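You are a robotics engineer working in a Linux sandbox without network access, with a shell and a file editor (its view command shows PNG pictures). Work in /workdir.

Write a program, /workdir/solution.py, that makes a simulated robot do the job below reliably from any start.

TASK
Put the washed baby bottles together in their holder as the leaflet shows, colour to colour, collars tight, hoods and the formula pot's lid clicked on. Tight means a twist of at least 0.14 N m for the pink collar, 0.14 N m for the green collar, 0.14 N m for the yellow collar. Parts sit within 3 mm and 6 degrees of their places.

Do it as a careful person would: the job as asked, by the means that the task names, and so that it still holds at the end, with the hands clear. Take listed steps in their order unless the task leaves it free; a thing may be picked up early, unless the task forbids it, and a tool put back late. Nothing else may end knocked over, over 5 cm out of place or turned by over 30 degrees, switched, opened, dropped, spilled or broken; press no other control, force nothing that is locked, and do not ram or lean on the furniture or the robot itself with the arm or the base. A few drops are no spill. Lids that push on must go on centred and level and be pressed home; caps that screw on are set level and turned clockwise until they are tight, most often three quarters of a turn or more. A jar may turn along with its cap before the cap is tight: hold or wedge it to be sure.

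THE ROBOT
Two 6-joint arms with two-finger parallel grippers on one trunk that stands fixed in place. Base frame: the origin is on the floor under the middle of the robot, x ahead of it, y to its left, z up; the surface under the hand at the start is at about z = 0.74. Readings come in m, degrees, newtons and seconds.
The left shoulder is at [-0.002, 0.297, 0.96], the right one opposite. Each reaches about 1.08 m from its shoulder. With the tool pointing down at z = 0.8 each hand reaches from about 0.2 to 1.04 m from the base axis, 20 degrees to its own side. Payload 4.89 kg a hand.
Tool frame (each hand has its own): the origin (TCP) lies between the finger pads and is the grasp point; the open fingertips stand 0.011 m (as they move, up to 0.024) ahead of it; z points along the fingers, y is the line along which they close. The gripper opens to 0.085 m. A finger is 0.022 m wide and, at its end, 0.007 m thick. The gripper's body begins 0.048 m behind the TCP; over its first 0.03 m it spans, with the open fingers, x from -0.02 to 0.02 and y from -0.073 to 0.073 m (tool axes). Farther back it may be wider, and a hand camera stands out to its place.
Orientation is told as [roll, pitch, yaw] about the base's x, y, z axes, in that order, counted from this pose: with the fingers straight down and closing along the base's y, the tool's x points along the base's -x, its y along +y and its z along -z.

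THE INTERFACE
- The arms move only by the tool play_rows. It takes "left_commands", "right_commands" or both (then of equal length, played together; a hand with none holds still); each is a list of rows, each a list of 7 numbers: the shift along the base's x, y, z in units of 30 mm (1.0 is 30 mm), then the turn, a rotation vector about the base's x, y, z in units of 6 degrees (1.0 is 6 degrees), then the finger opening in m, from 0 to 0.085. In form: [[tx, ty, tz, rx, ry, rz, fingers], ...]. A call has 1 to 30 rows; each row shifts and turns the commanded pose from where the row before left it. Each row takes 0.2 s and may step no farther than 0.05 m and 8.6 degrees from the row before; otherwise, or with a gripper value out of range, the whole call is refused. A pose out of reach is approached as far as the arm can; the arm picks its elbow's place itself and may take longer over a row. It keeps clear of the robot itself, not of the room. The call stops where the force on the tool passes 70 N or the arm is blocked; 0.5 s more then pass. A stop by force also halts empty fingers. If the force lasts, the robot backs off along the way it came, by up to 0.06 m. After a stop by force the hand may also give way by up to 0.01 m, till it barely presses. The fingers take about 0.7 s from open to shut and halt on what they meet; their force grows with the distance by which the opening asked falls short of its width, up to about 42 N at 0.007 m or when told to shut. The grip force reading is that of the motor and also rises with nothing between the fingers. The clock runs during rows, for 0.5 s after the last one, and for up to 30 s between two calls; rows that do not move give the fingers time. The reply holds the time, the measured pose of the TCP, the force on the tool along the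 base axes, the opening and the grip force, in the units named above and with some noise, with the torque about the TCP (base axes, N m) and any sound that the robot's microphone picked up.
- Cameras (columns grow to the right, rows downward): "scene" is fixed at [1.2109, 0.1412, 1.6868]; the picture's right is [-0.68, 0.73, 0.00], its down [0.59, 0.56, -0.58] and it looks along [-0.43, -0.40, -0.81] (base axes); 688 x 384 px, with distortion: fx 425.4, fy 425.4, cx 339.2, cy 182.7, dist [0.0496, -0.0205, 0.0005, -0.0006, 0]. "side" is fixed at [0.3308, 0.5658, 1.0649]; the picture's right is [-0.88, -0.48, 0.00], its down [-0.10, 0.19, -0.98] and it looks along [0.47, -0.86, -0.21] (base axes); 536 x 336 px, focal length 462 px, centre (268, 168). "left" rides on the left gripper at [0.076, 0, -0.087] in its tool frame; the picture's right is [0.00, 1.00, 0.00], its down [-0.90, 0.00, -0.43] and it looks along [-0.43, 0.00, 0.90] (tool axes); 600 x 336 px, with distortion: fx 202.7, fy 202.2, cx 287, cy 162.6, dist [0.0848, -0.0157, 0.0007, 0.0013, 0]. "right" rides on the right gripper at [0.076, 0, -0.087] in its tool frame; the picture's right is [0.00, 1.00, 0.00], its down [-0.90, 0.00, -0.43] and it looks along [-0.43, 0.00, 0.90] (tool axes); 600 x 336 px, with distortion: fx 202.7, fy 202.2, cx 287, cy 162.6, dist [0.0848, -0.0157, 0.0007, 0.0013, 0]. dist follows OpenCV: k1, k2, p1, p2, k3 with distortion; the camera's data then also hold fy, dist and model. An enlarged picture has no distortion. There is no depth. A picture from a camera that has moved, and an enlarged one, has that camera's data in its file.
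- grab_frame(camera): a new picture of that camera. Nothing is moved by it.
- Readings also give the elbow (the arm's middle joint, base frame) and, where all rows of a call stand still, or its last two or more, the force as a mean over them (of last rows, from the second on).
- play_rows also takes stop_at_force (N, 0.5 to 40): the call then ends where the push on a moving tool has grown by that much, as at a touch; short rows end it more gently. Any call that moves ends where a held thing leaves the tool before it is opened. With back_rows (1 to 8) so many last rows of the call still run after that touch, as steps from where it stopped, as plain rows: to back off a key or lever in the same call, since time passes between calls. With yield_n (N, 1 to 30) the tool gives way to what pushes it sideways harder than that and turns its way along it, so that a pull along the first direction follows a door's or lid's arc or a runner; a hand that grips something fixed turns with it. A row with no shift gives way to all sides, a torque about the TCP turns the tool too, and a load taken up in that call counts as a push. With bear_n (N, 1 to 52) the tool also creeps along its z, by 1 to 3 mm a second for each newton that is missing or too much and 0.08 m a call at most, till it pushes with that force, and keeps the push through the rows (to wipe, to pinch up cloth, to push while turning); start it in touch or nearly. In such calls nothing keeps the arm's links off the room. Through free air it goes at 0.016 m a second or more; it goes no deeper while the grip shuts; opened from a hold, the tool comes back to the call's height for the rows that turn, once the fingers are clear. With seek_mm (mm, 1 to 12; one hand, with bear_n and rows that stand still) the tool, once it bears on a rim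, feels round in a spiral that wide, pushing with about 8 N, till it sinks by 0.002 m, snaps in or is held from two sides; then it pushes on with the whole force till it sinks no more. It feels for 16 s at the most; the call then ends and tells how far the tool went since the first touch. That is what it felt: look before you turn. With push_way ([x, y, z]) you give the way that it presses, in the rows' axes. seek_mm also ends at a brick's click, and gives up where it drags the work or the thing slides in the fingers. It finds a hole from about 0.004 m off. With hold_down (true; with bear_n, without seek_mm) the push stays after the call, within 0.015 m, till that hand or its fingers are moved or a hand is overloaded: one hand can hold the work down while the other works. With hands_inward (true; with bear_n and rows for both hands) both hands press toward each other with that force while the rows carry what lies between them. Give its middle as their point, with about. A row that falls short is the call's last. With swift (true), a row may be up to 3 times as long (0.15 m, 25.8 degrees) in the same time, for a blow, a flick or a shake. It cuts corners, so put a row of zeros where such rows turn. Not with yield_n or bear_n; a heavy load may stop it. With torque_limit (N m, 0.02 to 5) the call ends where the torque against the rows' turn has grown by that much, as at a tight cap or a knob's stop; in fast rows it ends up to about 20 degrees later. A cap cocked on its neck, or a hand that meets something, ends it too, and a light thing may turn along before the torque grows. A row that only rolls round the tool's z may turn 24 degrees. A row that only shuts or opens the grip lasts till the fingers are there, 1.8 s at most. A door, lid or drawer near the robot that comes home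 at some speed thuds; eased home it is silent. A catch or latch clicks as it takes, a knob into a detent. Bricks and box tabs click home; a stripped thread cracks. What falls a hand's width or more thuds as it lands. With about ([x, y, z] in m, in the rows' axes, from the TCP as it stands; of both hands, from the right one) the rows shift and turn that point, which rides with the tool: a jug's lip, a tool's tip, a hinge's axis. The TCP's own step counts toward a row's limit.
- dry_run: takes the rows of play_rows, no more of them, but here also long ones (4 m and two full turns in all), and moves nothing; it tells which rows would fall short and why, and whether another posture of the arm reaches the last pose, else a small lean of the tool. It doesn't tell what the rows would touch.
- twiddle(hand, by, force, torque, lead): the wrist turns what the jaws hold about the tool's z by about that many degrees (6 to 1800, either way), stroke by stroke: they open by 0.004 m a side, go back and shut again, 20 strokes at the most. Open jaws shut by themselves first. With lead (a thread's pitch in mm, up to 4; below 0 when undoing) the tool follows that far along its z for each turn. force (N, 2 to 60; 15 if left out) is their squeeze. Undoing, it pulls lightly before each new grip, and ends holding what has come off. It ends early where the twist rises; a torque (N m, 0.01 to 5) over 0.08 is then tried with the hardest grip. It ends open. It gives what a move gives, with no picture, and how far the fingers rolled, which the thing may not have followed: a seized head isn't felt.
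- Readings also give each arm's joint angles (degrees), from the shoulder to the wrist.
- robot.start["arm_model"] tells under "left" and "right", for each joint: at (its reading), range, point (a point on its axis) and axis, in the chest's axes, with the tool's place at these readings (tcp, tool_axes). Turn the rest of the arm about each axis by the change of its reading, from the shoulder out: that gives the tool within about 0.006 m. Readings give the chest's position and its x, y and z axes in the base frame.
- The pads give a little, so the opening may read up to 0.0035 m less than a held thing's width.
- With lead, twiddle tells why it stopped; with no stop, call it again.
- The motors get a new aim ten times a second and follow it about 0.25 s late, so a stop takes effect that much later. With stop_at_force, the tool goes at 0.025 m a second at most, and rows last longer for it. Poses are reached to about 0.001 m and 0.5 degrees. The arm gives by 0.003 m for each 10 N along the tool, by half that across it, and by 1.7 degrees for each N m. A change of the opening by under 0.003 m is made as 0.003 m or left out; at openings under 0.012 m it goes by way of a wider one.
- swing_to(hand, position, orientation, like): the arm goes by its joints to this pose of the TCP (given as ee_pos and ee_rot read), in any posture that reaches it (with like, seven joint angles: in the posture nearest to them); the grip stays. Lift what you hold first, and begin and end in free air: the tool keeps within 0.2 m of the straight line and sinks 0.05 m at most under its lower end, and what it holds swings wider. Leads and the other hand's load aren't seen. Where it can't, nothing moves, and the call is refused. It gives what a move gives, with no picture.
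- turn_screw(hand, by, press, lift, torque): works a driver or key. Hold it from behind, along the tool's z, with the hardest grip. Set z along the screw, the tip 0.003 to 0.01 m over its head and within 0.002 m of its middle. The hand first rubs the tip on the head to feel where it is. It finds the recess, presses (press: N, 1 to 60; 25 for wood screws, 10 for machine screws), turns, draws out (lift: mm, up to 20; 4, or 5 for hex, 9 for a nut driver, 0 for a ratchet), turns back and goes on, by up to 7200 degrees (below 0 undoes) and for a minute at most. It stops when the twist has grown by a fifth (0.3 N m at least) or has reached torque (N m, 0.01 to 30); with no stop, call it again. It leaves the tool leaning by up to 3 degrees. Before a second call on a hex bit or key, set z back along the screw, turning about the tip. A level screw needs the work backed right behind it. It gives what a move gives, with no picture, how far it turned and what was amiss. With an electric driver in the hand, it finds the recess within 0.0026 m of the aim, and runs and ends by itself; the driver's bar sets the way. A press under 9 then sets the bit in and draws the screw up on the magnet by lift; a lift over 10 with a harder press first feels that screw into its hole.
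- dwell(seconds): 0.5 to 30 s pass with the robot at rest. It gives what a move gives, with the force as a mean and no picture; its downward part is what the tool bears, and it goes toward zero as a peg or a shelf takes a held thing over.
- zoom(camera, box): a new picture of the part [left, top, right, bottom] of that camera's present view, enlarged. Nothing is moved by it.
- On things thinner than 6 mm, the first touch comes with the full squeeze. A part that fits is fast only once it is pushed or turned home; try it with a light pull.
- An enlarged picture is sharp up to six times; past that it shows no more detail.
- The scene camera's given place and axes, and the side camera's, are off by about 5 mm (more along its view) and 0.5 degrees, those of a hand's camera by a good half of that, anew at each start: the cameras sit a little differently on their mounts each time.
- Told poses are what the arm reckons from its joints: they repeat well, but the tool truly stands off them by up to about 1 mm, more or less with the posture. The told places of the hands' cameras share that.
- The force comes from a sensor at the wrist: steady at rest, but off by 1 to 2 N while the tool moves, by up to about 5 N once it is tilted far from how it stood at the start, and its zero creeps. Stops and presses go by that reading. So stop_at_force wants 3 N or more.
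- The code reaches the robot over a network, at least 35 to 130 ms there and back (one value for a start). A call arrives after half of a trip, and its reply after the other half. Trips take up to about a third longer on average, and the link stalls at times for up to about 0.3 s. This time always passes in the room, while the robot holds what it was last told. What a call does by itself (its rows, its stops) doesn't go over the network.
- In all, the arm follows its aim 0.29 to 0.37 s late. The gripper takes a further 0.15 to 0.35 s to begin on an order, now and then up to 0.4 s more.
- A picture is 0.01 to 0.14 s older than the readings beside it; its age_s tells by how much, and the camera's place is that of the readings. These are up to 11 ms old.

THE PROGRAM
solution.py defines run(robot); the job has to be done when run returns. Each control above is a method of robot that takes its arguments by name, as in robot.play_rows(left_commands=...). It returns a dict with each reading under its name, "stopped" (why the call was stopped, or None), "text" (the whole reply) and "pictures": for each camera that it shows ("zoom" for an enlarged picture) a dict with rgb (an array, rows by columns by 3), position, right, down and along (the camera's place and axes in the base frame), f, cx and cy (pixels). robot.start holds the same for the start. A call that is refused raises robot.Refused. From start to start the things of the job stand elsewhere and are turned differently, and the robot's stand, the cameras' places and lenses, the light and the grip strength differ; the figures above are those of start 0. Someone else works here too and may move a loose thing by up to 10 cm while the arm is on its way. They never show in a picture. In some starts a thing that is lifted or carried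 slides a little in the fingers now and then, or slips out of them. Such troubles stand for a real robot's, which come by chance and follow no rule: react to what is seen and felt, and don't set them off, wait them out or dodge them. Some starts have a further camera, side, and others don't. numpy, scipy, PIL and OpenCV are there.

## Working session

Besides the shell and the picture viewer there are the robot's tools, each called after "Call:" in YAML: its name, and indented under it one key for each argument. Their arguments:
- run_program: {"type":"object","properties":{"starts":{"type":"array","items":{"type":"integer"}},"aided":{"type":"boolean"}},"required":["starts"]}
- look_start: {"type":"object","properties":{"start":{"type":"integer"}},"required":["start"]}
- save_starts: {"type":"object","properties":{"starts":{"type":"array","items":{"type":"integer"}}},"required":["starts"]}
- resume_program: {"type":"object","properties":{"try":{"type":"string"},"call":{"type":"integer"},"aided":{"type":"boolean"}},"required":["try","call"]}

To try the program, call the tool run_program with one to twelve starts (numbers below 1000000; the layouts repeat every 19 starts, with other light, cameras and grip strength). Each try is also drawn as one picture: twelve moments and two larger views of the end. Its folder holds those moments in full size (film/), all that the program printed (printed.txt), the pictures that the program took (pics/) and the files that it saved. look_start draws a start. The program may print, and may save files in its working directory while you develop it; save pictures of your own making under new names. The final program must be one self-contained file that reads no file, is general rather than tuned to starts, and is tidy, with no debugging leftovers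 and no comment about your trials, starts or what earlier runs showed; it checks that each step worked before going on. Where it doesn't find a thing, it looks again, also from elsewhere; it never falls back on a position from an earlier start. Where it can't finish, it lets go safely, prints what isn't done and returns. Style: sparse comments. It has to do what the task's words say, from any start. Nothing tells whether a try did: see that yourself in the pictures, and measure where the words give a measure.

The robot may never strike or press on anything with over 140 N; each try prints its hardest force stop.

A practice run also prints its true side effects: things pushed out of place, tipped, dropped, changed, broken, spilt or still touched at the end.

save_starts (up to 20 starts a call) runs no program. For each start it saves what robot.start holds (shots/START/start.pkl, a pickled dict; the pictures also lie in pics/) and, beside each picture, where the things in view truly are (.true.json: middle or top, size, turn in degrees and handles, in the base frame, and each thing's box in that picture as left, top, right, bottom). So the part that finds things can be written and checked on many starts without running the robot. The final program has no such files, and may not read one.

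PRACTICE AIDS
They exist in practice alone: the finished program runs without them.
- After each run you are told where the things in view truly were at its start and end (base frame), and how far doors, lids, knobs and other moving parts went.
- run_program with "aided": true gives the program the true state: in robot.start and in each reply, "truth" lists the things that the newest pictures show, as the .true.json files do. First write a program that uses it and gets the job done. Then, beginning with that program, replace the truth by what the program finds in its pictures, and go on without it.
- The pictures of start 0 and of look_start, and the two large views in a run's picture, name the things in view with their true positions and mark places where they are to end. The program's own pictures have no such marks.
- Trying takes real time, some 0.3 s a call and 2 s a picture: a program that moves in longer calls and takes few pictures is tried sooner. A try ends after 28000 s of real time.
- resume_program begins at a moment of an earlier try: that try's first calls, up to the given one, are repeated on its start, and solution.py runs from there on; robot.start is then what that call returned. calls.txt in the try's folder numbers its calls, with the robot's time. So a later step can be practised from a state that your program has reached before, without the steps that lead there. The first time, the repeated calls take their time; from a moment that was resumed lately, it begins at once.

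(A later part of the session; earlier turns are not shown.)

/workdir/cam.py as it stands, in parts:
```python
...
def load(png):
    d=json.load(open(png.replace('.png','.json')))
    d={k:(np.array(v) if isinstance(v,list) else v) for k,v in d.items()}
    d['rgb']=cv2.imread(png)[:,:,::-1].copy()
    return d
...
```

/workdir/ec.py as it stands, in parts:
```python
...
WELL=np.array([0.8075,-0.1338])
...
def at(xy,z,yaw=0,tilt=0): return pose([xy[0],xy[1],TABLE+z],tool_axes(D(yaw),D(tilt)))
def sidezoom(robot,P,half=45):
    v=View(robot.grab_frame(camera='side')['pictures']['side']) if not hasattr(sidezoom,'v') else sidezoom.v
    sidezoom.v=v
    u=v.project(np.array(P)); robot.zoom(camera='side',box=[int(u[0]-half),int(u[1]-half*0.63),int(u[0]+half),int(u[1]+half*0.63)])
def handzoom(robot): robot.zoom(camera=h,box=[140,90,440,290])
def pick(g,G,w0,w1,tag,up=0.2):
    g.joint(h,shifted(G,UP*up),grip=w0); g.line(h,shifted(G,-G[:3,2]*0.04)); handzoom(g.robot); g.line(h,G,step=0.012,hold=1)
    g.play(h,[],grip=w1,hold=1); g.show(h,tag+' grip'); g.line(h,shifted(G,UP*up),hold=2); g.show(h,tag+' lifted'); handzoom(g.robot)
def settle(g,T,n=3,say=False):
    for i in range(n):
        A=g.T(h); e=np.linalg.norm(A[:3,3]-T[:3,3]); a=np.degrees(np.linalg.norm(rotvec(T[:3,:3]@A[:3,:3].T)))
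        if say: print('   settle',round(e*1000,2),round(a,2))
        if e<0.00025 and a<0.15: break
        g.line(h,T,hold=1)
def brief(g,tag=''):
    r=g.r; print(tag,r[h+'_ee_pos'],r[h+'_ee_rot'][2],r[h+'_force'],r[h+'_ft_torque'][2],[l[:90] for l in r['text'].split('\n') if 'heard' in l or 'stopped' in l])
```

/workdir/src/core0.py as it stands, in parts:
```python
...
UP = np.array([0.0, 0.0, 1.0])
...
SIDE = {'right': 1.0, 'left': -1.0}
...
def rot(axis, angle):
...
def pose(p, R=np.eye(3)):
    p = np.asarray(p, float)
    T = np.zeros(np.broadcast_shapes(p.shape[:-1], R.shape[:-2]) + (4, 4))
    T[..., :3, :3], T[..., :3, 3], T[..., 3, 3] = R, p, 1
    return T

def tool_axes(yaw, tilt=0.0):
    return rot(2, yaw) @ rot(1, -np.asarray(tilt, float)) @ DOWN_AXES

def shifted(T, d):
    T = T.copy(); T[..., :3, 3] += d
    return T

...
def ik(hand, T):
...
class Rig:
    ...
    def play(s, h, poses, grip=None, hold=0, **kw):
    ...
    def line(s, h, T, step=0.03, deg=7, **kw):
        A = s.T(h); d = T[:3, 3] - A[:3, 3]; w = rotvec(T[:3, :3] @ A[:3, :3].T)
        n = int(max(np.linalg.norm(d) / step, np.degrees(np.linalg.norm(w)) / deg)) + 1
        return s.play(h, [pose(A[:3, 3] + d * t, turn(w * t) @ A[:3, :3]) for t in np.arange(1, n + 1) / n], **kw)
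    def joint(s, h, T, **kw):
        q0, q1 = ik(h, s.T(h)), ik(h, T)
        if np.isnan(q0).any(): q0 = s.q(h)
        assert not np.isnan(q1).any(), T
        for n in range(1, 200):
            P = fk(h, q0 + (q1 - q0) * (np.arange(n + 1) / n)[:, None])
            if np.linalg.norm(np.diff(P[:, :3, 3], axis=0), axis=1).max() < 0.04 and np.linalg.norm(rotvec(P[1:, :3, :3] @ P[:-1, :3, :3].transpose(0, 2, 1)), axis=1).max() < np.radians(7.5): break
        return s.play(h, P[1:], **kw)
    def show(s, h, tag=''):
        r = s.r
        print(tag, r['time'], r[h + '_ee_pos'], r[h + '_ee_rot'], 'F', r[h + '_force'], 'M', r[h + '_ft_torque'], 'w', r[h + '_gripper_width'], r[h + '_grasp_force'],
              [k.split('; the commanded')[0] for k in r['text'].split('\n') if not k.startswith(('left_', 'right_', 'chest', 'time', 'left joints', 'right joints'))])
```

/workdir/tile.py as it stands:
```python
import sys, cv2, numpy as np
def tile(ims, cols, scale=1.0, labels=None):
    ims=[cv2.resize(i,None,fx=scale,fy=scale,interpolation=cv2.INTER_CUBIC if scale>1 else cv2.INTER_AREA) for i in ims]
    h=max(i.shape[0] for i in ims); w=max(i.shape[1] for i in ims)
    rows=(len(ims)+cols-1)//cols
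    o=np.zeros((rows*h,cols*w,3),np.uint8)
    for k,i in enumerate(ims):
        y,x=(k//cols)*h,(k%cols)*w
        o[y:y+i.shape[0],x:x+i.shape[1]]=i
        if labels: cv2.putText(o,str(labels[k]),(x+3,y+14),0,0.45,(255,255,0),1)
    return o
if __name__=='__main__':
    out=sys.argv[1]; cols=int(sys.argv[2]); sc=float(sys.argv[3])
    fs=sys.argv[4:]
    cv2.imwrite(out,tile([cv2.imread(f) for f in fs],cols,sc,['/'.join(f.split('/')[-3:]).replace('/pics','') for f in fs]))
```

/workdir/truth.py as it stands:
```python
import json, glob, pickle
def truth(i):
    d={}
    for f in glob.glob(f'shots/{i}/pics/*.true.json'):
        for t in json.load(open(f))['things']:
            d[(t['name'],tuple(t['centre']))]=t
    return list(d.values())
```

```bash
cd /workdir; cat > t8.py <<'EOF'
exec(open('src/core0.py').read())
np.set_printoptions(precision=1,suppress=True,linewidth=150)
D=np.radians
for xy in ([0.8075,-0.134],[0.8075,-0.294],[0.915,-0.05],[0.915,-0.21],[0.62,-0.1],[0.62,-0.34]):
  for h in SIDE:
    for yaw,tilt in ((180,-65),(170,-65),(0,65),(0,55),(180,-55)):
        q=ik(h,pose([*xy,0.81],tool_axes(D(yaw),D(tilt))))
        if not np.isnan(q).any(): print(xy,h,yaw,tilt,np.degrees(q))
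EOF
python3 t8.py
```

```text
[0.8075, -0.134] right 170 -65 [  18.9   60.8   90.2  213.   116.  -166.8]
[0.8075, -0.134] right 0 65 [ 15.5  59.9  93.7 217.8 104.1   6.7]
[0.8075, -0.134] right 0 55 [ 15.   54.7  94.8 203.5 102.2   8.7]
[0.8075, -0.134] left 180 -65 [  36.3   73.3   57.6  190.8  122.4 -162.8]
[0.8075, -0.134] left 170 -65 [  33.7   71.2   63.   197.3  111.4 -169.5]
[0.8075, -0.134] left 0 65 [ 36.3  73.3  57.6 190.8 122.4  17.2]
[0.8075, -0.134] left 0 55 [ 35.4  68.5  59.7 177.6 118.3  22.1]
[0.8075, -0.134] left 180 -55 [  35.4   68.5   59.7  177.6  118.3 -157.9]
[0.8075, -0.294] right 0 65 [ -0.9  56.9 104.1 225.9  89.2  -0.4]
[0.8075, -0.294] right 0 55 [ -0.8  51.3 104.9 211.2  89.3  -0.5]
[0.8075, -0.294] left 170 -65 [  42.9   93.6   12.5  167.1  119.5 -164.7]
[0.915, -0.05] right 170 -65 [  22.4   72.7   59.1  192.9  119.  -165. ]
[0.915, -0.05] right 0 65 [ 19.7  70.8  64.1 198.6 107.8   8.6]
[0.915, -0.05] right 0 55 [ 19.2  66.5  65.2 185.2 105.6  11.3]
[0.915, -0.05] right 180 -55 [  19.2   66.5   65.2  185.2  105.6 -168.7]
[0.915, -0.05] left 180 -65 [  26.7   77.4   48.4  188.2  114.  -168. ]
[0.915, -0.05] left 0 65 [ 26.7  77.4  48.4 188.2 114.   12. ]
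[0.915, -0.05] left 0 55 [ 26.   73.   50.  175.2 111.1  15.7]
[0.915, -0.05] left 180 -55 [  26.    73.    50.   175.2  111.1 -164.3]
[0.915, -0.21] right 0 65 [  6.7  64.9  79.4 209.2  96.1   2.9]
[0.915, -0.21] right 0 55 [  6.5  60.4  80.1 195.4  95.3   3.8]
[0.62, -0.1] right 180 -65 [  26.5   53.8  117.6  233.9  113.9 -168.1]
[0.62, -0.1] right 170 -65 [  30.5   53.9  113.9  226.4  126.1 -160.2]
[0.62, -0.1] right 0 65 [ 26.5  53.8 117.6 233.9 113.9  11.9]
[0.62, -0.1] right 0 55 [ 25.4  46.9 119.5 218.5 110.6  15.2]
[0.62, -0.1] right 180 -55 [  25.4   46.9  119.5  218.5  110.6 -164.8]
[0.62, -0.1] left 180 -65 [  44.3   59.8   92.   208.7  129.3 -157.6]
[0.62, -0.1] left 170 -65 [  41.4   58.8   96.3  216.4  118.2 -165.5]
[0.62, -0.1] left 0 65 [ 44.3  59.8  92.  208.7 129.3  22.4]
[0.62, -0.1] left 0 55 [ 43.   54.   94.3 194.5 123.9  28.1]
[0.62, -0.1] left 180 -55 [  43.    54.    94.3  194.5  123.9 -151.9]
[0.62, -0.34] right 0 65 [ -9.3  54.2 135.2 254.1  81.6  -4. ]
[0.62, -0.34] right 0 55 [ -8.7  45.3 136.8 236.8  82.9  -5. ]
[0.62, -0.34] left 180 -65 [  56.6   80.1   40.1  170.   139.2 -147.3]
[0.62, -0.34] left 170 -65 [  54.9   76.9   48.5  182.1  129.8 -157.2]
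[0.62, -0.34] left 0 65 [ 56.6  80.1  40.1 170.  139.2  32.7]
[0.62, -0.34] left 0 55 [ 55.4  74.4  44.2 157.7 132.4  39.7]
[0.62, -0.34] left 180 -55 [  55.4   74.4   44.2  157.7  132.4 -140.3]
```

```bash
cd /workdir; wc -l runs/017_start0/calls.txt; cat > e4.py <<'EOF'
def tr(g,robot):
    r=robot.zoom(camera='side',box=[200,100,400,226])
    T=r['truth']; T=T['things'] if isinstance(T,dict) else T
    T={t['name']:t for t in T}
    if 'pink collar' not in T or 'pink baby bottle' not in T: return None
    c,b=T['pink collar'],T['pink baby bottle']
    return (c['yaw']-b['yaw'])%360,b['yaw'],b['tilt'],b['centre']
def run(robot):
    g = Rig(robot); g.grip[h]=0.0
    g.line(h,at(WELL,0.129,20),step=0.004,deg=2,hold=1)
    g.play(h,[],grip=0.058,hold=1); g.line(h,at(WELL,0.135,20)); print(tr(g,robot))
    A=g.T(h); g.play(h,[pose(A[:3,3],rot(2,D(20*k))@A[:3,:3]) for k in range(1,8)],hold=2)
    settle(g,at(WELL,0.130,160))
    G=at(WELL-[0.003,0],0.068,180,-67); B=shifted(G,-G[:3,2]*0.08)
    g.joint('left',shifted(B,UP*0.15),grip=0.065); g.show('left'); g.line('left',B); g.line('left',G,step=0.01,hold=1,stop_at_force=8); g.show('left')
    g.play('left',[],grip=0.0,hold=1); g.show('left'); sidezoom(robot,[*WELL,0.85],90)
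    g.play(h,[],grip=0.0,hold=1); brief(g,'shut'); print(tr(g,robot))
    def step(d):
        g.r=robot.play_rows(right_commands=[[0,0,0,0,0,d/6,0]]+[[0]*7]*2); return g.r['right_ft_torque'][2]
    def undo():
        print('undo',[step(1.0) for i in range(14)],tr(g,robot))
    undo()
    for lim in (0.12,0.3):
        o=[]
        while len(o)<30 and (not o or o[-1]<lim): o.append(step(-1.0))
        print('do',o,tr(g,robot)); undo()
EOF
cat src/core0.py src/cam0.py src/fit0.py ec.py e4.py > solution.py
```

```text
176 runs/017_start0/calls.txt
```

Call:
resume_program:
  try: "runs/017_start0"
  call: 175
  aided: true

```text
start 0: the program crashed; ended at 284 s after 10 calls; force stops 0; side effects: none; picture: runs/018_start0/film.png
truly, at the start (base frame, m): pink baby bottle middle [0.821, -0.471, 0.795], turned 53.0 degrees; vent tube middle [0.738, 0.057, 0.751], turned -42.0 degrees; teat middle [0.703, -0.391, 0.759], turned 116.0 degrees; green baby bottle middle [0.824, -0.006, 0.795], turned 106.0 degrees; vent tube middle [0.909, -0.208, 0.751], turned -29.0 degrees; teat middle [0.639, -0.422, 0.759], turned 172.0 degrees; yellow baby bottle middle [0.995, 0.02, 0.795], turned 24.0 degrees; vent tube middle [0.705, -0.231, 0.751], turned -100.0 degrees; teat middle [0.608, -0.511, 0.759], turned -98.0 degrees; formula pot middle [0.732, -0.569, 0.771], turned 77.0 degrees; pink collar middle [0.595, -0.114, 0.75], turned -67.0 degrees; pink hood middle [0.574, -0.425, 0.763], turned -14.0 degrees; green collar middle [0.833, -0.574, 0.75], turned -80.0 degrees; green hood middle [0.583, -0.216, 0.763], turned 56.0 degrees; yellow collar middle [0.902, -0.399, 0.75], turned 63.0 degrees; yellow hood middle [0.681, -0.125, 0.763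], turned -5.0 degrees
truly, at the end (base frame, m): pink baby bottle middle [0.806, -0.134, 0.801], turned -77.0 degrees; vent tube middle [0.738, 0.057, 0.751], turned -42.0 degrees; teat middle [0.703, -0.391, 0.759], turned 116.0 degrees; green baby bottle middle [0.824, -0.006, 0.795], turned 106.0 degrees; vent tube middle [0.909, -0.208, 0.751], turned -29.0 degrees; teat middle [0.807, -0.134, 0.878], turned 111.0 degrees; yellow baby bottle middle [0.995, 0.02, 0.795], turned 24.0 degrees; teat middle [0.608, -0.511, 0.759], turned -98.0 degrees; formula pot middle [0.732, -0.569, 0.771], turned 77.0 degrees; pink collar middle [0.806, -0.134, 0.855], turned 81.0 degrees; pink hood middle [0.574, -0.425, 0.763], turned -14.0 degrees; green collar middle [0.833, -0.574, 0.75], turned -80.0 degrees; green hood middle [0.583, -0.216, 0.763], turned 56.0 degrees; yellow collar middle [0.902, -0.399, 0.75], turned 63.0 degrees; yellow hood middle [0.681, -0.125, 0.763], turned -5.0 degrees; formula pot lid middle [1.076, -0.581, 0.746], turned -79.0 degrees
(158.0, -77.0, 0, [0.806, -0.134, 0.801])
Traceback (most recent call last):
  File "solution.py", line 266, in run
    g.joint('left',shifted(B,UP*0.15),grip=0.065); g.show('left'); g.line('left',B); g.line('left',G,step=0.01,hold=1,stop_at_force=8); g.show('left')
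    ~~~~~~~^^^^^^^^^^^^^^^^^^^^^^^^^^^^^^^^^^^^^^
  File "solution.py", line 103, in joint
    return s.play(h, P[1:], **kw)
           ~~~~~~^^^^^^^^^^^^^^^^
  File "solution.py", line 90, in play
    s.r = s.robot.play_rows(**{h + '_commands': [[float(v) for v in r] for r in rows]}, **kw)
          ~~~~~~~~~~~~~~~~~^^^^^^^^^^^^^^^^^^^^^^^^^^^^^^^^^^^^^^^^^^^^^^^^^^^^^^^^^^^^^^^^^^
Refused: row 1 steps farther than a row can; nothing moved
```

```bash
cd /workdir; sed -i 's/np.radians(7.5)/np.radians(6.5)/' src/core0.py
python3 - <<'EOF'
s=open('e4.py').read()
a=s.index("    g.line(h,at(WELL,0.129,20)"); b=s.index("    G=at(WELL-")
s=s[:a]+"    g.grip[h]=0.058\n"+s[b:]
open('e4.py','w').write(s)
EOF
cat src/core0.py src/cam0.py src/fit0.py ec.py e4.py > solution.py; tail -4 runs/018_start0/calls.txt
```

```text
181 275.6 s play_rows
182 276.8 s play_rows
183 277.9 s play_rows
184 283.8 s play_rows
```

Call:
resume_program:
  try: "runs/018_start0"
  call: 183
  aided: true

```text
start 0: the program ran to its end; ended at 403 s after 99 calls; force stops 1, the hardest at 99 N; side effects: feed pink is still touched; feed pink collar is still touched; picture: runs/019_start0/film.png
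truly, at the start (base frame, m): pink baby bottle middle [0.821, -0.471, 0.795], turned 53.0 degrees; vent tube middle [0.738, 0.057, 0.751], turned -42.0 degrees; teat middle [0.703, -0.391, 0.759], turned 116.0 degrees; green baby bottle middle [0.824, -0.006, 0.795], turned 106.0 degrees; vent tube middle [0.909, -0.208, 0.751], turned -29.0 degrees; teat middle [0.639, -0.422, 0.759], turned 172.0 degrees; yellow baby bottle middle [0.995, 0.02, 0.795], turned 24.0 degrees; vent tube middle [0.705, -0.231, 0.751], turned -100.0 degrees; teat middle [0.608, -0.511, 0.759], turned -98.0 degrees; formula pot middle [0.732, -0.569, 0.771], turned 77.0 degrees; pink collar middle [0.595, -0.114, 0.75], turned -67.0 degrees; pink hood middle [0.574, -0.425, 0.763], turned -14.0 degrees; green collar middle [0.833, -0.574, 0.75], turned -80.0 degrees; green hood middle [0.583, -0.216, 0.763], turned 56.0 degrees; yellow collar middle [0.902, -0.399, 0.75], turned 63.0 degrees; yellow hood middle [0.681, -0.125, 0.763], turned -5.0 degrees
truly, at the end (base frame, m): pink baby bottle middle [0.805, -0.139, 0.801], turned -71.0 degrees; vent tube middle [0.738, 0.057, 0.751], turned -42.0 degrees; teat middle [0.703, -0.391, 0.759], turned 116.0 degrees; green baby bottle middle [0.824, -0.006, 0.795], turned 106.0 degrees; vent tube middle [0.909, -0.208, 0.751], turned -29.0 degrees; teat middle [0.805, -0.142, 0.878], turned 115.0 degrees; yellow baby bottle middle [0.995, 0.02, 0.795], turned 24.0 degrees; teat middle [0.608, -0.511, 0.759], turned -98.0 degrees; formula pot middle [0.732, -0.569, 0.771], turned 77.0 degrees; pink collar middle [0.805, -0.14, 0.855], turned 87.0 degrees; pink hood middle [0.574, -0.425, 0.763], turned -14.0 degrees; green collar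 middle [0.833, -0.574, 0.75], turned -80.0 degrees; green hood middle [0.583, -0.216, 0.763], turned 56.0 degrees; yellow collar middle [0.902, -0.399, 0.75], turned 63.0 degrees; yellow hood middle [0.681, -0.125, 0.763], turned -5.0 degrees; formula pot lid middle [1.076, -0.581, 0.746], turned -79.0 degrees
 285.1 [0.7599, -0.0452, 1.0338] [26.3, 54.7, -144.5] F [-0.6, 1.1, -0.2] M [0.12, -0.14, -0.17] w 0.0651 0.0 ['left hand out of reach, approached as far as the arm can: row 1 (row 1: the arm would meet the other arm; short by 0.012 m and 3.0 degrees)']
 288.1 [0.752, -0.0853, 0.9691] [26.0, 63.9, -149.3] F [-1.6, 3.8, 3.5] M [0.1, -0.09, -0.16] w 0.0672 0.0 ['stops so far: 1, the hardest at 99 N', 'stopped in row 2 (left hand): the force on the tool changed by as much as was asked (hand on the other arm)']
 289.8 [0.7511, -0.0854, 0.9681] [25.1, 63.7, -150.2] F [-0.1, 0.6, -0.1] M [0.18, -0.11, -0.1] w 0.0 25.1 ['stops so far: 1, the hardest at 99 N']
shut [0.7998, -0.1371, 0.8525] 161.4 [0.0, 4.2, 8.6] 0.08 []
(158.0, -70.0, 3, [0.805, -0.136, 0.802])
undo [0.05, 0.03, -0.01, -0.02, -0.03, -0.03, -0.03, 0.01, -0.02, -0.01, -0.02, -0.02, -0.01, 0.0] (158.0, -56.0, 2, [0.805, -0.136, 0.802])
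do [0.04, 0.05, 0.04, 0.05, 0.08, 0.04, 0.08, 0.09, 0.05, 0.07, 0.06, 0.09, 0.1, 0.11, 0.09, 0.15] (158.0, -71.0, 2, [0.806, -0.137, 0.802])
undo [0.03, 0.07, 0.03, 0.03, 0.01, 0.0, -0.04, -0.03, -0.03, -0.01, -0.02, -0.03, -0.01, -0.01] (158.0, -58.0, 2, [0.805, -0.137, 0.801])
do [0.01, 0.03, 0.04, 0.05, 0.04, 0.08, 0.07, 0.09, 0.06, 0.09, 0.1, 0.11, 0.09, 0.08, 0.09, 0.08, 0.08, 0.12, 0.1, 0.09, 0.12, 0.13, 0.15, 0.15, 0.25, 0.29, 0.33] (158.0, -84.0, 3, [0.806, -0.139, 0.802])
undo [0.19, 0.16, 0.07, 0.05, 0.01, 0.0, -0.01, -0.01, -0.01, -0.01, 0.0, 0.0, -0.01, -0.01] (158.0, -71.0, 2, [0.805, -0.139, 0.801])
```

```bash
cd /workdir; python3 - <<'EOF'
s=open('e4.py').read()
s=s.replace("g.joint('left',shifted(B,UP*0.15),grip=0.065); g.show('left'); g.line('left',B);","g.joint('left',shifted(B,[-0.15,0.35,0.12]),grip=0.065); g.joint('left',shifted(B,[-0.1,0,0.06]),stop_at_force=15); g.show('left'); g.line('left',B,stop_at_force=15);")
open('e4.py','w').write(s)
EOF
cat src/core0.py src/cam0.py src/fit0.py ec.py e4.py > solution.py
```

```text
(no output)
```

Call:
resume_program:
  try: "runs/018_start0"
  call: 183
  aided: true

```text
start 0: the program crashed; ended at 278 s after 0 calls; force stops 0; side effects: none; picture: runs/020_start0/film.png
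truly, at the start (base frame, m): pink baby bottle middle [0.821, -0.471, 0.795], turned 53.0 degrees; vent tube middle [0.738, 0.057, 0.751], turned -42.0 degrees; teat middle [0.703, -0.391, 0.759], turned 116.0 degrees; green baby bottle middle [0.824, -0.006, 0.795], turned 106.0 degrees; vent tube middle [0.909, -0.208, 0.751], turned -29.0 degrees; teat middle [0.639, -0.422, 0.759], turned 172.0 degrees; yellow baby bottle middle [0.995, 0.02, 0.795], turned 24.0 degrees; vent tube middle [0.705, -0.231, 0.751], turned -100.0 degrees; teat middle [0.608, -0.511, 0.759], turned -98.0 degrees; formula pot middle [0.732, -0.569, 0.771], turned 77.0 degrees; pink collar middle [0.595, -0.114, 0.75], turned -67.0 degrees; pink hood middle [0.574, -0.425, 0.763], turned -14.0 degrees; green collar middle [0.833, -0.574, 0.75], turned -80.0 degrees; green hood middle [0.583, -0.216, 0.763], turned 56.0 degrees; yellow collar middle [0.902, -0.399, 0.75], turned 63.0 degrees; yellow hood middle [0.681, -0.125, 0.763], turned -5.0 degrees
truly, at the end (base frame, m): pink baby bottle middle [0.806, -0.134, 0.801], turned -77.0 degrees; vent tube middle [0.738, 0.057, 0.751], turned -42.0 degrees; teat middle [0.703, -0.391, 0.759], turned 116.0 degrees; green baby bottle middle [0.824, -0.006, 0.795], turned 106.0 degrees; vent tube middle [0.909, -0.208, 0.751], turned -29.0 degrees; teat middle [0.807, -0.134, 0.878], turned 111.0 degrees; yellow baby bottle middle [0.995, 0.02, 0.795], turned 24.0 degrees; teat middle [0.608, -0.511, 0.759], turned -98.0 degrees; formula pot middle [0.732, -0.569, 0.771], turned 77.0 degrees; pink collar middle [0.806, -0.134, 0.855], turned 81.0 degrees; pink hood middle [0.574, -0.425, 0.763], turned -14.0 degrees; green collar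 middle [0.833, -0.574, 0.75], turned -80.0 degrees; green hood middle [0.583, -0.216, 0.763], turned 56.0 degrees; yellow collar middle [0.902, -0.399, 0.75], turned 63.0 degrees; yellow hood middle [0.681, -0.125, 0.763], turned -5.0 degrees; formula pot lid middle [1.076, -0.581, 0.746], turned -79.0 degrees
Traceback (most recent call last):
  File "solution.py", line 263, in run
    g.joint('left',shifted(B,[-0.15,0.35,0.12]),grip=0.065); g.joint('left',shifted(B,[-0.1,0,0.06]),stop_at_force=15); g.show('left'); g.line('left',B,stop_at_force=15); g.line('left',G,step=0.01,hold=1,stop_at_force=8); g.show('left')
    ~~~~~~~^^^^^^^^^^^^^^^^^^^^^^^^^^^^^^^^^^^^^^^^^^^^^^^^
  File "solution.py", line 99, in joint
    assert not np.isnan(q1).any(), T
           ^^^^^^^^^^^^^^^^^^^^^^
AssertionError: [[ 3.90731128e-01 -1.22464680e-16  9.20504853e-01  5.80859612e-01]
 [-4.78507626e-17 -1.00000000e+00 -1.12729332e-16  2.16200000e-01]
 [ 9.20504853e-01  0.00000000e+00 -3.90731128e-01  9.59258490e-01]
 [ 0.00000000e+00  0.00000000e+00  0.00000000e+00  1.00000000e+00]]
```

```bash
cd /workdir; sed -i 's/\[-0.15,0.35,0.12\]/[-0.18,0.15,0.12]/' e4.py
cat src/core0.py src/cam0.py src/fit0.py ec.py e4.py > solution.py; python3 - <<'EOF'
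exec(open('src/core0.py').read()); exec(open('ec.py').read())
G=at(WELL-[0.003,0],0.068,180,-67); B=shifted(G,-G[:3,2]*0.08)
for T in (shifted(B,[-0.18,0.15,0.12]),shifted(B,[-0.1,0,0.06]),B,G): print(np.degrees(ik('left',T)).round())
EOF
```

```text
[  40.   34.  119.  213.  127. -162.]
[  46.   53.   88.  200.  131. -158.]
[  40.   66.   72.  199.  126. -162.]
[  37.   74.   57.  194.  123. -164.]
```

Call:
resume_program:
  try: "runs/018_start0"
  call: 183
  aided: true

```text
start 0: the program ran to its end; ended at 400 s after 86 calls; force stops 0; side effects: feed pink is still touched; feed pink collar is still touched; picture: runs/021_start0/film.png
truly, at the start (base frame, m): pink baby bottle middle [0.821, -0.471, 0.795], turned 53.0 degrees; vent tube middle [0.738, 0.057, 0.751], turned -42.0 degrees; teat middle [0.703, -0.391, 0.759], turned 116.0 degrees; green baby bottle middle [0.824, -0.006, 0.795], turned 106.0 degrees; vent tube middle [0.909, -0.208, 0.751], turned -29.0 degrees; teat middle [0.639, -0.422, 0.759], turned 172.0 degrees; yellow baby bottle middle [0.995, 0.02, 0.795], turned 24.0 degrees; vent tube middle [0.705, -0.231, 0.751], turned -100.0 degrees; teat middle [0.608, -0.511, 0.759], turned -98.0 degrees; formula pot middle [0.732, -0.569, 0.771], turned 77.0 degrees; pink collar middle [0.595, -0.114, 0.75], turned -67.0 degrees; pink hood middle [0.574, -0.425, 0.763], turned -14.0 degrees; green collar middle [0.833, -0.574, 0.75], turned -80.0 degrees; green hood middle [0.583, -0.216, 0.763], turned 56.0 degrees; yellow collar middle [0.902, -0.399, 0.75], turned 63.0 degrees; yellow hood middle [0.681, -0.125, 0.763], turned -5.0 degrees
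truly, at the end (base frame, m): pink baby bottle middle [0.807, -0.133, 0.801], turned -76.0 degrees; vent tube middle [0.738, 0.057, 0.751], turned -42.0 degrees; teat middle [0.703, -0.391, 0.759], turned 116.0 degrees; green baby bottle middle [0.824, -0.006, 0.795], turned 106.0 degrees; vent tube middle [0.909, -0.208, 0.751], turned -29.0 degrees; teat middle [0.807, -0.134, 0.878], turned 112.0 degrees; yellow baby bottle middle [0.995, 0.02, 0.795], turned 24.0 degrees; teat middle [0.608, -0.511, 0.759], turned -98.0 degrees; formula pot middle [0.732, -0.569, 0.771], turned 77.0 degrees; pink collar middle [0.807, -0.133, 0.855], turned 94.0 degrees; pink hood middle [0.574, -0.425, 0.763], turned -14.0 degrees; green collar middle [0.833, -0.574, 0.75], turned -80.0 degrees; green hood middle [0.583, -0.216, 0.763], turned 56.0 degrees; yellow collar middle [0.902, -0.399, 0.75], turned 63.0 degrees; yellow hood middle [0.681, -0.125, 0.763], turned -5.0 degrees; formula pot lid middle [1.076, -0.581, 0.746], turned -79.0 degrees
 293.8 [0.6313, -0.1331, 0.8992] [0.3, 66.9, -179.9] F [-0.1, 1.1, 0.2] M [0.15, -0.08, -0.17] w 0.0651 0.1 []
 303.2 [0.8044, -0.1338, 0.808] [0.2, 66.8, -179.9] F [-0.2, 0.7, 0.0] M [0.15, -0.13, -0.13] w 0.0651 0.1 []
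 305.3 [0.8043, -0.1338, 0.8082] [0.2, 66.8, -179.9] F [-0.2, 0.9, 0.2] M [0.16, -0.1, -0.13] w 0.0496 41.9 []
shut [0.807, -0.1339, 0.8704] 159.7 [-0.1, -0.5, 0.1] 0.01 []
(158.0, -77.0, 0, [0.807, -0.134, 0.801])
undo [-0.17, -0.23, -0.24, -0.25, -0.25, -0.24, -0.23, -0.23, -0.2, -0.2, -0.18, -0.2, -0.18, -0.18] (171.0, -76.0, 0, [0.807, -0.133, 0.801])
do [0.03, 0.19] (170.0, -77.0, 0, [0.807, -0.134, 0.801])
undo [-0.07, -0.17, -0.16, -0.14, -0.15, -0.12, -0.12, -0.1, -0.09, -0.1, -0.09, -0.08, -0.06, -0.05] (183.0, -76.0, 0, [0.807, -0.134, 0.801])
do [0.07, 0.08, 0.09, 0.11, 0.11, 0.1, 0.13, 0.13, 0.14, 0.14, 0.15, 0.16, 0.18, 0.18, 0.19, 0.21, 0.2, 0.24, 0.23, 0.24, 0.23, 0.24, 0.26, 0.26, 0.25, 0.26, 0.5] (158.0, -77.0, 0, [0.807, -0.134, 0.801])
undo [0.02, -0.15, -0.23, -0.24, -0.22, -0.25, -0.24, -0.24, -0.22, -0.21, -0.21, -0.18, -0.19, -0.18] (170.0, -76.0, 0, [0.807, -0.133, 0.801])
```

```bash
cd /workdir; cat > e5.py <<'EOF'
def tr(robot,name,cam='side'):
    r=robot.grab_frame(camera=cam)
    T=r['truth']; T=T['things'] if isinstance(T,dict) else T
    return [{k:v for k,v in t.items() if k not in('box','name')} for t in T if t['name']==name]
def run(robot):
    g = Rig(robot); g.grip[h]=0.058
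    g.line(h,at(WELL,0.22,160))
    pick(g,at([0.5745,-0.425],0.036,0),0.07,0.0,'hood',up=0.2)
    W=WELL+[0.0012,0]
    g.joint(h,at(W,0.22,0)); g.line(h,at(W,0.175,0),step=0.012,hold=1); settle(g,at(W,0.175,0)); handzoom(robot)
    g.line(h,at(W,0.14,0),step=0.003,stop_at_force=3); g.show(h,'touch'); sidezoom(robot,[*WELL,0.87]); print(tr(robot,'pink hood'))
    g.play(h,[],hold=3,bear_n=6,seek_mm=3); g.show(h,'seek'); print(tr(robot,'pink hood'))
    for F in (10,15,20,25,30):
        g.play(h,[],hold=5,bear_n=F); g.show(h,f'F{F}')
    print(tr(robot,'pink hood')); sidezoom(robot,[*WELL,0.87])
    g.play(h,[],grip=0.058,hold=1); g.line(h,at(WELL,0.25,0)); handzoom(robot); print(tr(robot,'pink hood'))
EOF
cat src/core0.py src/cam0.py src/fit0.py ec.py e5.py > solution.py
```

```text
(no output)
```

Call:
resume_program:
  try: "runs/018_start0"
  call: 183
  aided: true

```text
start 0: the program ran to its end; ended at 318 s after 30 calls; force stops 0; side effects: none; picture: runs/022_start0/film.png
truly, at the start (base frame, m): pink baby bottle middle [0.821, -0.471, 0.795], turned 53.0 degrees; vent tube middle [0.738, 0.057, 0.751], turned -42.0 degrees; teat middle [0.703, -0.391, 0.759], turned 116.0 degrees; green baby bottle middle [0.824, -0.006, 0.795], turned 106.0 degrees; vent tube middle [0.909, -0.208, 0.751], turned -29.0 degrees; teat middle [0.639, -0.422, 0.759], turned 172.0 degrees; yellow baby bottle middle [0.995, 0.02, 0.795], turned 24.0 degrees; vent tube middle [0.705, -0.231, 0.751], turned -100.0 degrees; teat middle [0.608, -0.511, 0.759], turned -98.0 degrees; formula pot middle [0.732, -0.569, 0.771], turned 77.0 degrees; pink collar middle [0.595, -0.114, 0.75], turned -67.0 degrees; pink hood middle [0.574, -0.425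, 0.763], turned -14.0 degrees; green collar middle [0.833, -0.574, 0.75], turned -80.0 degrees; green hood middle [0.583, -0.216, 0.763], turned 56.0 degrees; yellow collar middle [0.902, -0.399, 0.75], turned 63.0 degrees; yellow hood middle [0.681, -0.125, 0.763], turned -5.0 degrees
truly, at the end (base frame, m): pink baby bottle middle [0.807, -0.133, 0.801], turned -78.0 degrees; vent tube middle [0.738, 0.057, 0.751], turned -42.0 degrees; teat middle [0.703, -0.391, 0.759], turned 116.0 degrees; green baby bottle middle [0.824, -0.006, 0.795], turned 106.0 degrees; vent tube middle [0.909, -0.208, 0.751], turned -29.0 degrees; yellow baby bottle middle [0.995, 0.02, 0.795], turned 24.0 degrees; teat middle [0.608, -0.511, 0.759], turned -98.0 degrees; formula pot middle [0.732, -0.569, 0.771], turned 77.0 degrees; pink collar middle [0.807, -0.133, 0.855], turned 80.0 degrees; pink hood middle [0.807, -0.133, 0.88], turned -14.0 degrees; green collar middle [0.833, -0.574, 0.75], turned -80.0 degrees; green hood middle [0.583, -0.216, 0.763], turned 56.0 degrees; yellow collar middle [0.902, -0.399, 0.75], turned 63.0 degrees; yellow hood middle [0.681, -0.125, 0.763], turned -5.0 degrees; formula pot lid middle [1.076, -0.581, 0.746], turned -79.0 degrees; bottle holder middle [0.806, -0.253, 0.756], turned -90.0 degrees
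hood grip 290.6 [0.5751, -0.426, 0.776] [0.0, 0.0, 0.0] F [-0.3, -0.4, 0.0] M [0.06, -0.03, 0.01] w 0.0481 41.4 []
hood lifted 293.1 [0.5737, -0.4254, 0.9762] [0.0, 0.0, 0.0] F [-0.3, -0.4, -0.3] M [0.05, -0.04, 0.01] w 0.0481 42.2 []
touch 302.2 [0.8088, -0.1336, 0.8998] [0.0, 0.0, 0.1] F [0.4, -0.5, 0.3] M [0.07, 0.08, 0.03] w 0.0481 41.1 ['stopped in row 7 (right hand): the force on the tool changed by as much as was asked']
[{'centre': [0.808, -0.133, 0.887], 'size': [0.047, 0.047, 0.046], 'yaw': -14.0, 'tilt': 0, 'foot_top_z': [0.864, 0.91]}]
seek 305.6 [0.8095, -0.1334, 0.8944] [-0.4, 0.4, 0.0] F [-0.7, -0.1, 1.0] M [0.03, 0.05, 0.01] w 0.0481 41.5 ['the right tool went since the first touch: [0.0005, 0.0004, -0.005]', 'stopped in row 3 (right hand): it sank and bears again, or is held from two sides']
[{'centre': [0.808, -0.133, 0.881], 'size': [0.047, 0.047, 0.046], 'yaw': -14.0, 'tilt': 0, 'foot_top_z': [0.858, 0.905]}]
F10 307.4 [0.8094, -0.1333, 0.894] [-0.4, 0.3, 0.0] F [-1.8, -0.3, 9.3] M [-0.05, 0.07, 0.0] w 0.0481 41.3 []
F15 309.0 [0.8096, -0.133, 0.8939] [-0.4, 0.2, 0.0] F [-2.2, -0.4, 14.7] M [-0.07, 0.14, 0.0] w 0.0481 41.7 []
F20 310.7 [0.8095, -0.1333, 0.8928] [-0.4, 0.2, 0.0] F [-3.1, 0.1, 21.0] M [-0.04, 0.32, 0.01] w 0.0481 41.4 ['heard: snap']
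F25 312.4 [0.8096, -0.1332, 0.8926] [-0.3, 0.0, 0.1] F [-2.2, 0.5, 24.2] M [-0.08, 0.19, 0.0] w 0.0481 41.6 []
F30 314.1 [0.81, -0.1331, 0.8923] [-0.3, -0.3, 0.0] F [-3.5, -0.1, 30.9] M [-0.04, 0.12, 0.01] w 0.0481 41.6 []
[{'centre': [0.809, -0.133, 0.88], 'size': [0.047, 0.047, 0.046], 'yaw': -14.0, 'tilt': 1, 'foot_top_z': [0.856, 0.903]}]
[{'centre': [0.807, -0.133, 0.88], 'size': [0.047, 0.047, 0.046], 'yaw': -14.0, 'tilt': 0, 'foot_top_z': [0.857, 0.903]}]
```

```bash
cd /workdir; cut -c1-420 runs/022_start0/printed.txt | head -12; ls runs/022_start0/pics | grep png
```

```text
hood grip 290.6 [0.5751, -0.426, 0.776] [0.0, 0.0, 0.0] F [-0.3, -0.4, 0.0] M [0.06, -0.03, 0.01] w 0.0481 41.4 []
hood lifted 293.1 [0.5737, -0.4254, 0.9762] [0.0, 0.0, 0.0] F [-0.3, -0.4, -0.3] M [0.05, -0.04, 0.01] w 0.0481 42.2 []
touch 302.2 [0.8088, -0.1336, 0.8998] [0.0, 0.0, 0.1] F [0.4, -0.5, 0.3] M [0.07, 0.08, 0.03] w 0.0481 41.1 ['stopped in row 7 (right hand): the force on the tool changed by as much as was asked']
[{'centre': [0.808, -0.133, 0.887], 'size': [0.047, 0.047, 0.046], 'yaw': -14.0, 'tilt': 0, 'foot_top_z': [0.864, 0.91]}]
seek 305.6 [0.8095, -0.1334, 0.8944] [-0.4, 0.4, 0.0] F [-0.7, -0.1, 1.0] M [0.03, 0.05, 0.01] w 0.0481 41.5 ['the right tool went since the first touch: [0.0005, 0.0004, -0.005]', 'stopped in row 3 (right hand): it sank and bears again, or is held from two sides']
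[{'centre': [0.808, -0.133, 0.881], 'size': [0.047, 0.047, 0.046], 'yaw': -14.0, 'tilt': 0, 'foot_top_z': [0.858, 0.905]}]
F10 307.4 [0.8094, -0.1333, 0.894] [-0.4, 0.3, 0.0] F [-1.8, -0.3, 9.3] M [-0.05, 0.07, 0.0] w 0.0481 41.3 []
F15 309.0 [0.8096, -0.133, 0.8939] [-0.4, 0.2, 0.0] F [-2.2, -0.4, 14.7] M [-0.07, 0.14, 0.0] w 0.0481 41.7 []
F20 310.7 [0.8095, -0.1333, 0.8928] [-0.4, 0.2, 0.0] F [-3.1, 0.1, 21.0] M [-0.04, 0.32, 0.01] w 0.0481 41.4 ['heard: snap']
F25 312.4 [0.8096, -0.1332, 0.8926] [-0.3, 0.0, 0.1] F [-2.2, 0.5, 24.2] M [-0.08, 0.19, 0.0] w 0.0481 41.6 []
F30 314.1 [0.81, -0.1331, 0.8923] [-0.3, -0.3, 0.0] F [-3.5, -0.1, 30.9] M [-0.04, 0.12, 0.01] w 0.0481 41.6 []
[{'centre': [0.809, -0.133, 0.88], 'size': [0.047, 0.047, 0.046], 'yaw': -14.0, 'tilt': 1, 'foot_top_z': [0.856, 0.903]}]
232_zoom.png
237_zoom.png
242_zoom.png
244_side.png
245_zoom.png
246_side.png
248_side.png
255_side.png
256_zoom.png
259_zoom.png
260_side.png
```

```bash
cd /workdir; python3 - <<'EOF'
from truth import truth
import collections, cv2, json
c=collections.Counter()
for i in range(19):
    for t in truth(i): c[t['name']]+=1
print(c)
print(cv2.imread('runs/022_start0/pics/232_zoom.png').shape, open('runs/022_start0/pics/232_zoom.json').read()[:600])
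print(truth(3)[0])
import pickle
s=pickle.load(open('shots/3/start.pkl','rb')); print(s.keys(), s['pictures']['right'].keys())
for i in range(19):
    s=pickle.load(open(f'shots/{i}/start.pkl','rb')); print(i,s['right_ee_pos'],s['right_ee_rot'],s['left_ee_pos'],s['chest position'],list(s['pictures']),s['pictures']['right']['rgb'].shape,s['pictures']['right']['f'])
EOF
grep -h -o "the commanded pose[^']*" runs/*/printed.txt | sort | uniq -c | sort -rn | head -5
```

```text
Counter({'vent tube': 57, 'teat': 57, 'pink baby bottle': 19, 'green baby bottle': 19, 'yellow baby bottle': 19, 'formula pot': 19, 'pink collar': 19, 'pink hood': 19, 'green collar': 19, 'green hood': 19, 'yellow collar': 19, 'yellow hood': 19})
(332, 600, 3) {"position": [0.4988, -0.424, 0.9018], "right": [-0.0011, 1.0, -0.0005], "down": [0.9029, 0.0012, 0.4298], "along": [0.4298, 0.0001, -0.9029], "f": 343.3, "cx": 295.9, "cy": 122.0, "age_s": 0.034}
{'name': 'pink baby bottle', 'centre': [0.747, -0.424, 0.795], 'size': [0.05, 0.05, 0.11], 'yaw': -162.0, 'tilt': 0, 'foot_top_z': [0.74, 0.85], 'box': [-45, 168, 7, 216]}
dict_keys(['stopped', 'text', 'time', 'left_ee_pos', 'left_ee_rot', 'left_force', 'left_ft_torque', 'left_gripper_width', 'left_grasp_force', 'left_joint angles', 'left_elbow', 'right_ee_pos', 'right_ee_rot', 'right_force', 'right_ft_torque', 'right_gripper_width', 'right_grasp_force', 'right_joint angles', 'right_elbow', 'chest position', 'chest axes', 'pictures', 'arm_model']) dict_keys(['position', 'right', 'down', 'along', 'f', 'cx', 'cy', 'fy', 'dist', 'model', 'age_s', 'rgb'])
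0 [0.483, -0.3681, 1.0676] [0.0, 0.0, 0.0] [0.5604, 0.0185, 1.0894] [0.0, 0.0002, 0.9601] ['scene', 'right', 'left', 'side'] (336, 600, 3) 202.7
1 [0.477, -0.6069, 1.015] [0.0, 0.0, 0.0] [0.5546, -0.0822, 1.0352] [-0.0001, 0.0, 0.96] ['scene', 'right', 'left', 'side'] (336, 600, 3) 202.7
2 [0.5064, -0.4343, 1.0636] [0.0, -0.1, 0.1] [0.5949, 0.0213, 1.0163] [0.0002, -0.0002, 0.9598] ['scene', 'right', 'left', 'side'] (336, 600, 3) 202.7
3 [0.5453, -0.4781, 1.0363] [0.0, 0.0, 0.0] [0.6291, 0.0785, 0.9881] [-0.0001, -0.0, 0.96] ['scene', 'right', 'left', 'side'] (336, 600, 3) 202.7
4 [0.4962, -0.4375, 1.0098] [0.0, 0.0, 0.0] [0.5483, 0.1166, 1.0566] [-0.0001, -0.0, 0.9599] ['scene', 'right', 'left', 'side'] (336, 600, 3) 202.7
5 [0.6079, -0.4044, 1.0669] [0.0, 0.0, 0.0] [0.6155, 0.135, 0.9946] [-0.0, -0.0001, 0.96] ['scene', 'right', 'left', 'side'] (336, 600, 3) 202.7
6 [0.4232, -0.4412, 1.0731] [0.0, -0.1, 0.0] [0.6461, 0.0373, 1.0016] [0.0001, 0.0, 0.9601] ['scene', 'right', 'left', 'side'] (336, 600, 3) 202.7
7 [0.5611, -0.3846, 1.0261] [-0.1, 0.0, 0.1] [0.5566, 0.0676, 1.0405] [0.0, 0.0, 0.9602] ['scene', 'right', 'left', 'side'] (336, 600, 3) 202.7
8 [0.5012, -0.3469, 1.0789] [0.0, -0.1, 0.0] [0.5939, 0.1164, 1.052] [-0.0001, 0.0001, 0.96] ['scene', 'right', 'left', 'side'] (336, 600, 3) 202.7
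9 [0.4305, -0.3588, 1.0886] [0.0, 0.0, 0.0] [0.6432, 0.0673, 1.0174] [0.0, -0.0001, 0.96] ['scene', 'right', 'left', 'side'] (336, 600, 3) 202.7
10 [0.4743, -0.4215, 1.026] [0.0, 0.0, 0.0] [0.56, 0.021, 1.0764] [-0.0, 0.0, 0.9599] ['scene', 'right', 'left', 'side'] (336, 600, 3) 202.7
11 [0.5485, -0.4368, 0.9945] [0.0, 0.1, 0.0] [0.5516, 0.0958, 1.0832] [-0.0, 0.0001, 0.9599] ['scene', 'right', 'left', 'side'] (336, 600, 3) 202.7
12 [0.3935, -0.3991, 1.0453] [0.0, 0.1, 0.0] [0.5602, 0.0082, 1.0307] [0.0, 0.0001, 0.9599] ['scene', 'right', 'left', 'side'] (336, 600, 3) 202.7
13 [0.4511, -0.3336, 1.002] [0.0, -0.3, 0.0] [0.5397, 0.1511, 1.0527] [-0.0001, 0.0001, 0.9599] ['scene', 'right', 'left', 'side'] (336, 600, 3) 202.7
14 [0.4912, -0.4961, 1.0828] [0.0, -0.1, 0.0] [0.5605, 0.0063, 1.0627] [-0.0002, -0.0001, 0.96] ['scene', 'right', 'left', 'side'] (336, 600, 3) 202.7
15 [0.5128, -0.3975, 1.0832] [-0.2, -0.1, 0.0] [0.5544, 0.0806, 1.0359] [-0.0, -0.0001, 0.96] ['scene', 'right', 'left', 'side'] (336, 600, 3) 202.7
16 [0.484, -0.5344, 1.0324] [0.0, -0.1, 0.0] [0.5604, 0.0096, 1.0073] [-0.0001, 0.0001, 0.96] ['scene', 'right', 'left', 'side'] (336, 600, 3) 202.7
17 [0.6211, -0.3551, 1.0159] [0.0, 0.0, 0.1] [0.5548, 0.0823, 1.0145] [0.0001, -0.0002, 0.96] ['scene', 'right', 'left', 'side'] (336, 600, 3) 202.7
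18 [0.5587, -0.4517, 1.0706] [0.0, 0.0, 0.0] [0.6455, 0.0397, 0.9963] [0.0001, 0.0001, 0.9599] ['scene', 'right', 'left', 'side'] (336, 600, 3) 202.7
      2 the commanded pose now lies on the row
      2 the commanded pose is 
      1 the commanded pose is now the measured one [
      1 the commanded pose is now the measured one
```

```bash
cd /workdir; ls runs/005_start0/pics | grep right.png; python3 tile.py v/a.png 2 1.0 $(ls runs/005_start0/pics/*right.png | sed -n '2p;8p;9p;10p')
```

```text
000_right.png
004_right.png
008_right.png
012_right.png
017_right.png
021_right.png
025_right.png
030_right.png
034_right.png
038_right.png
```

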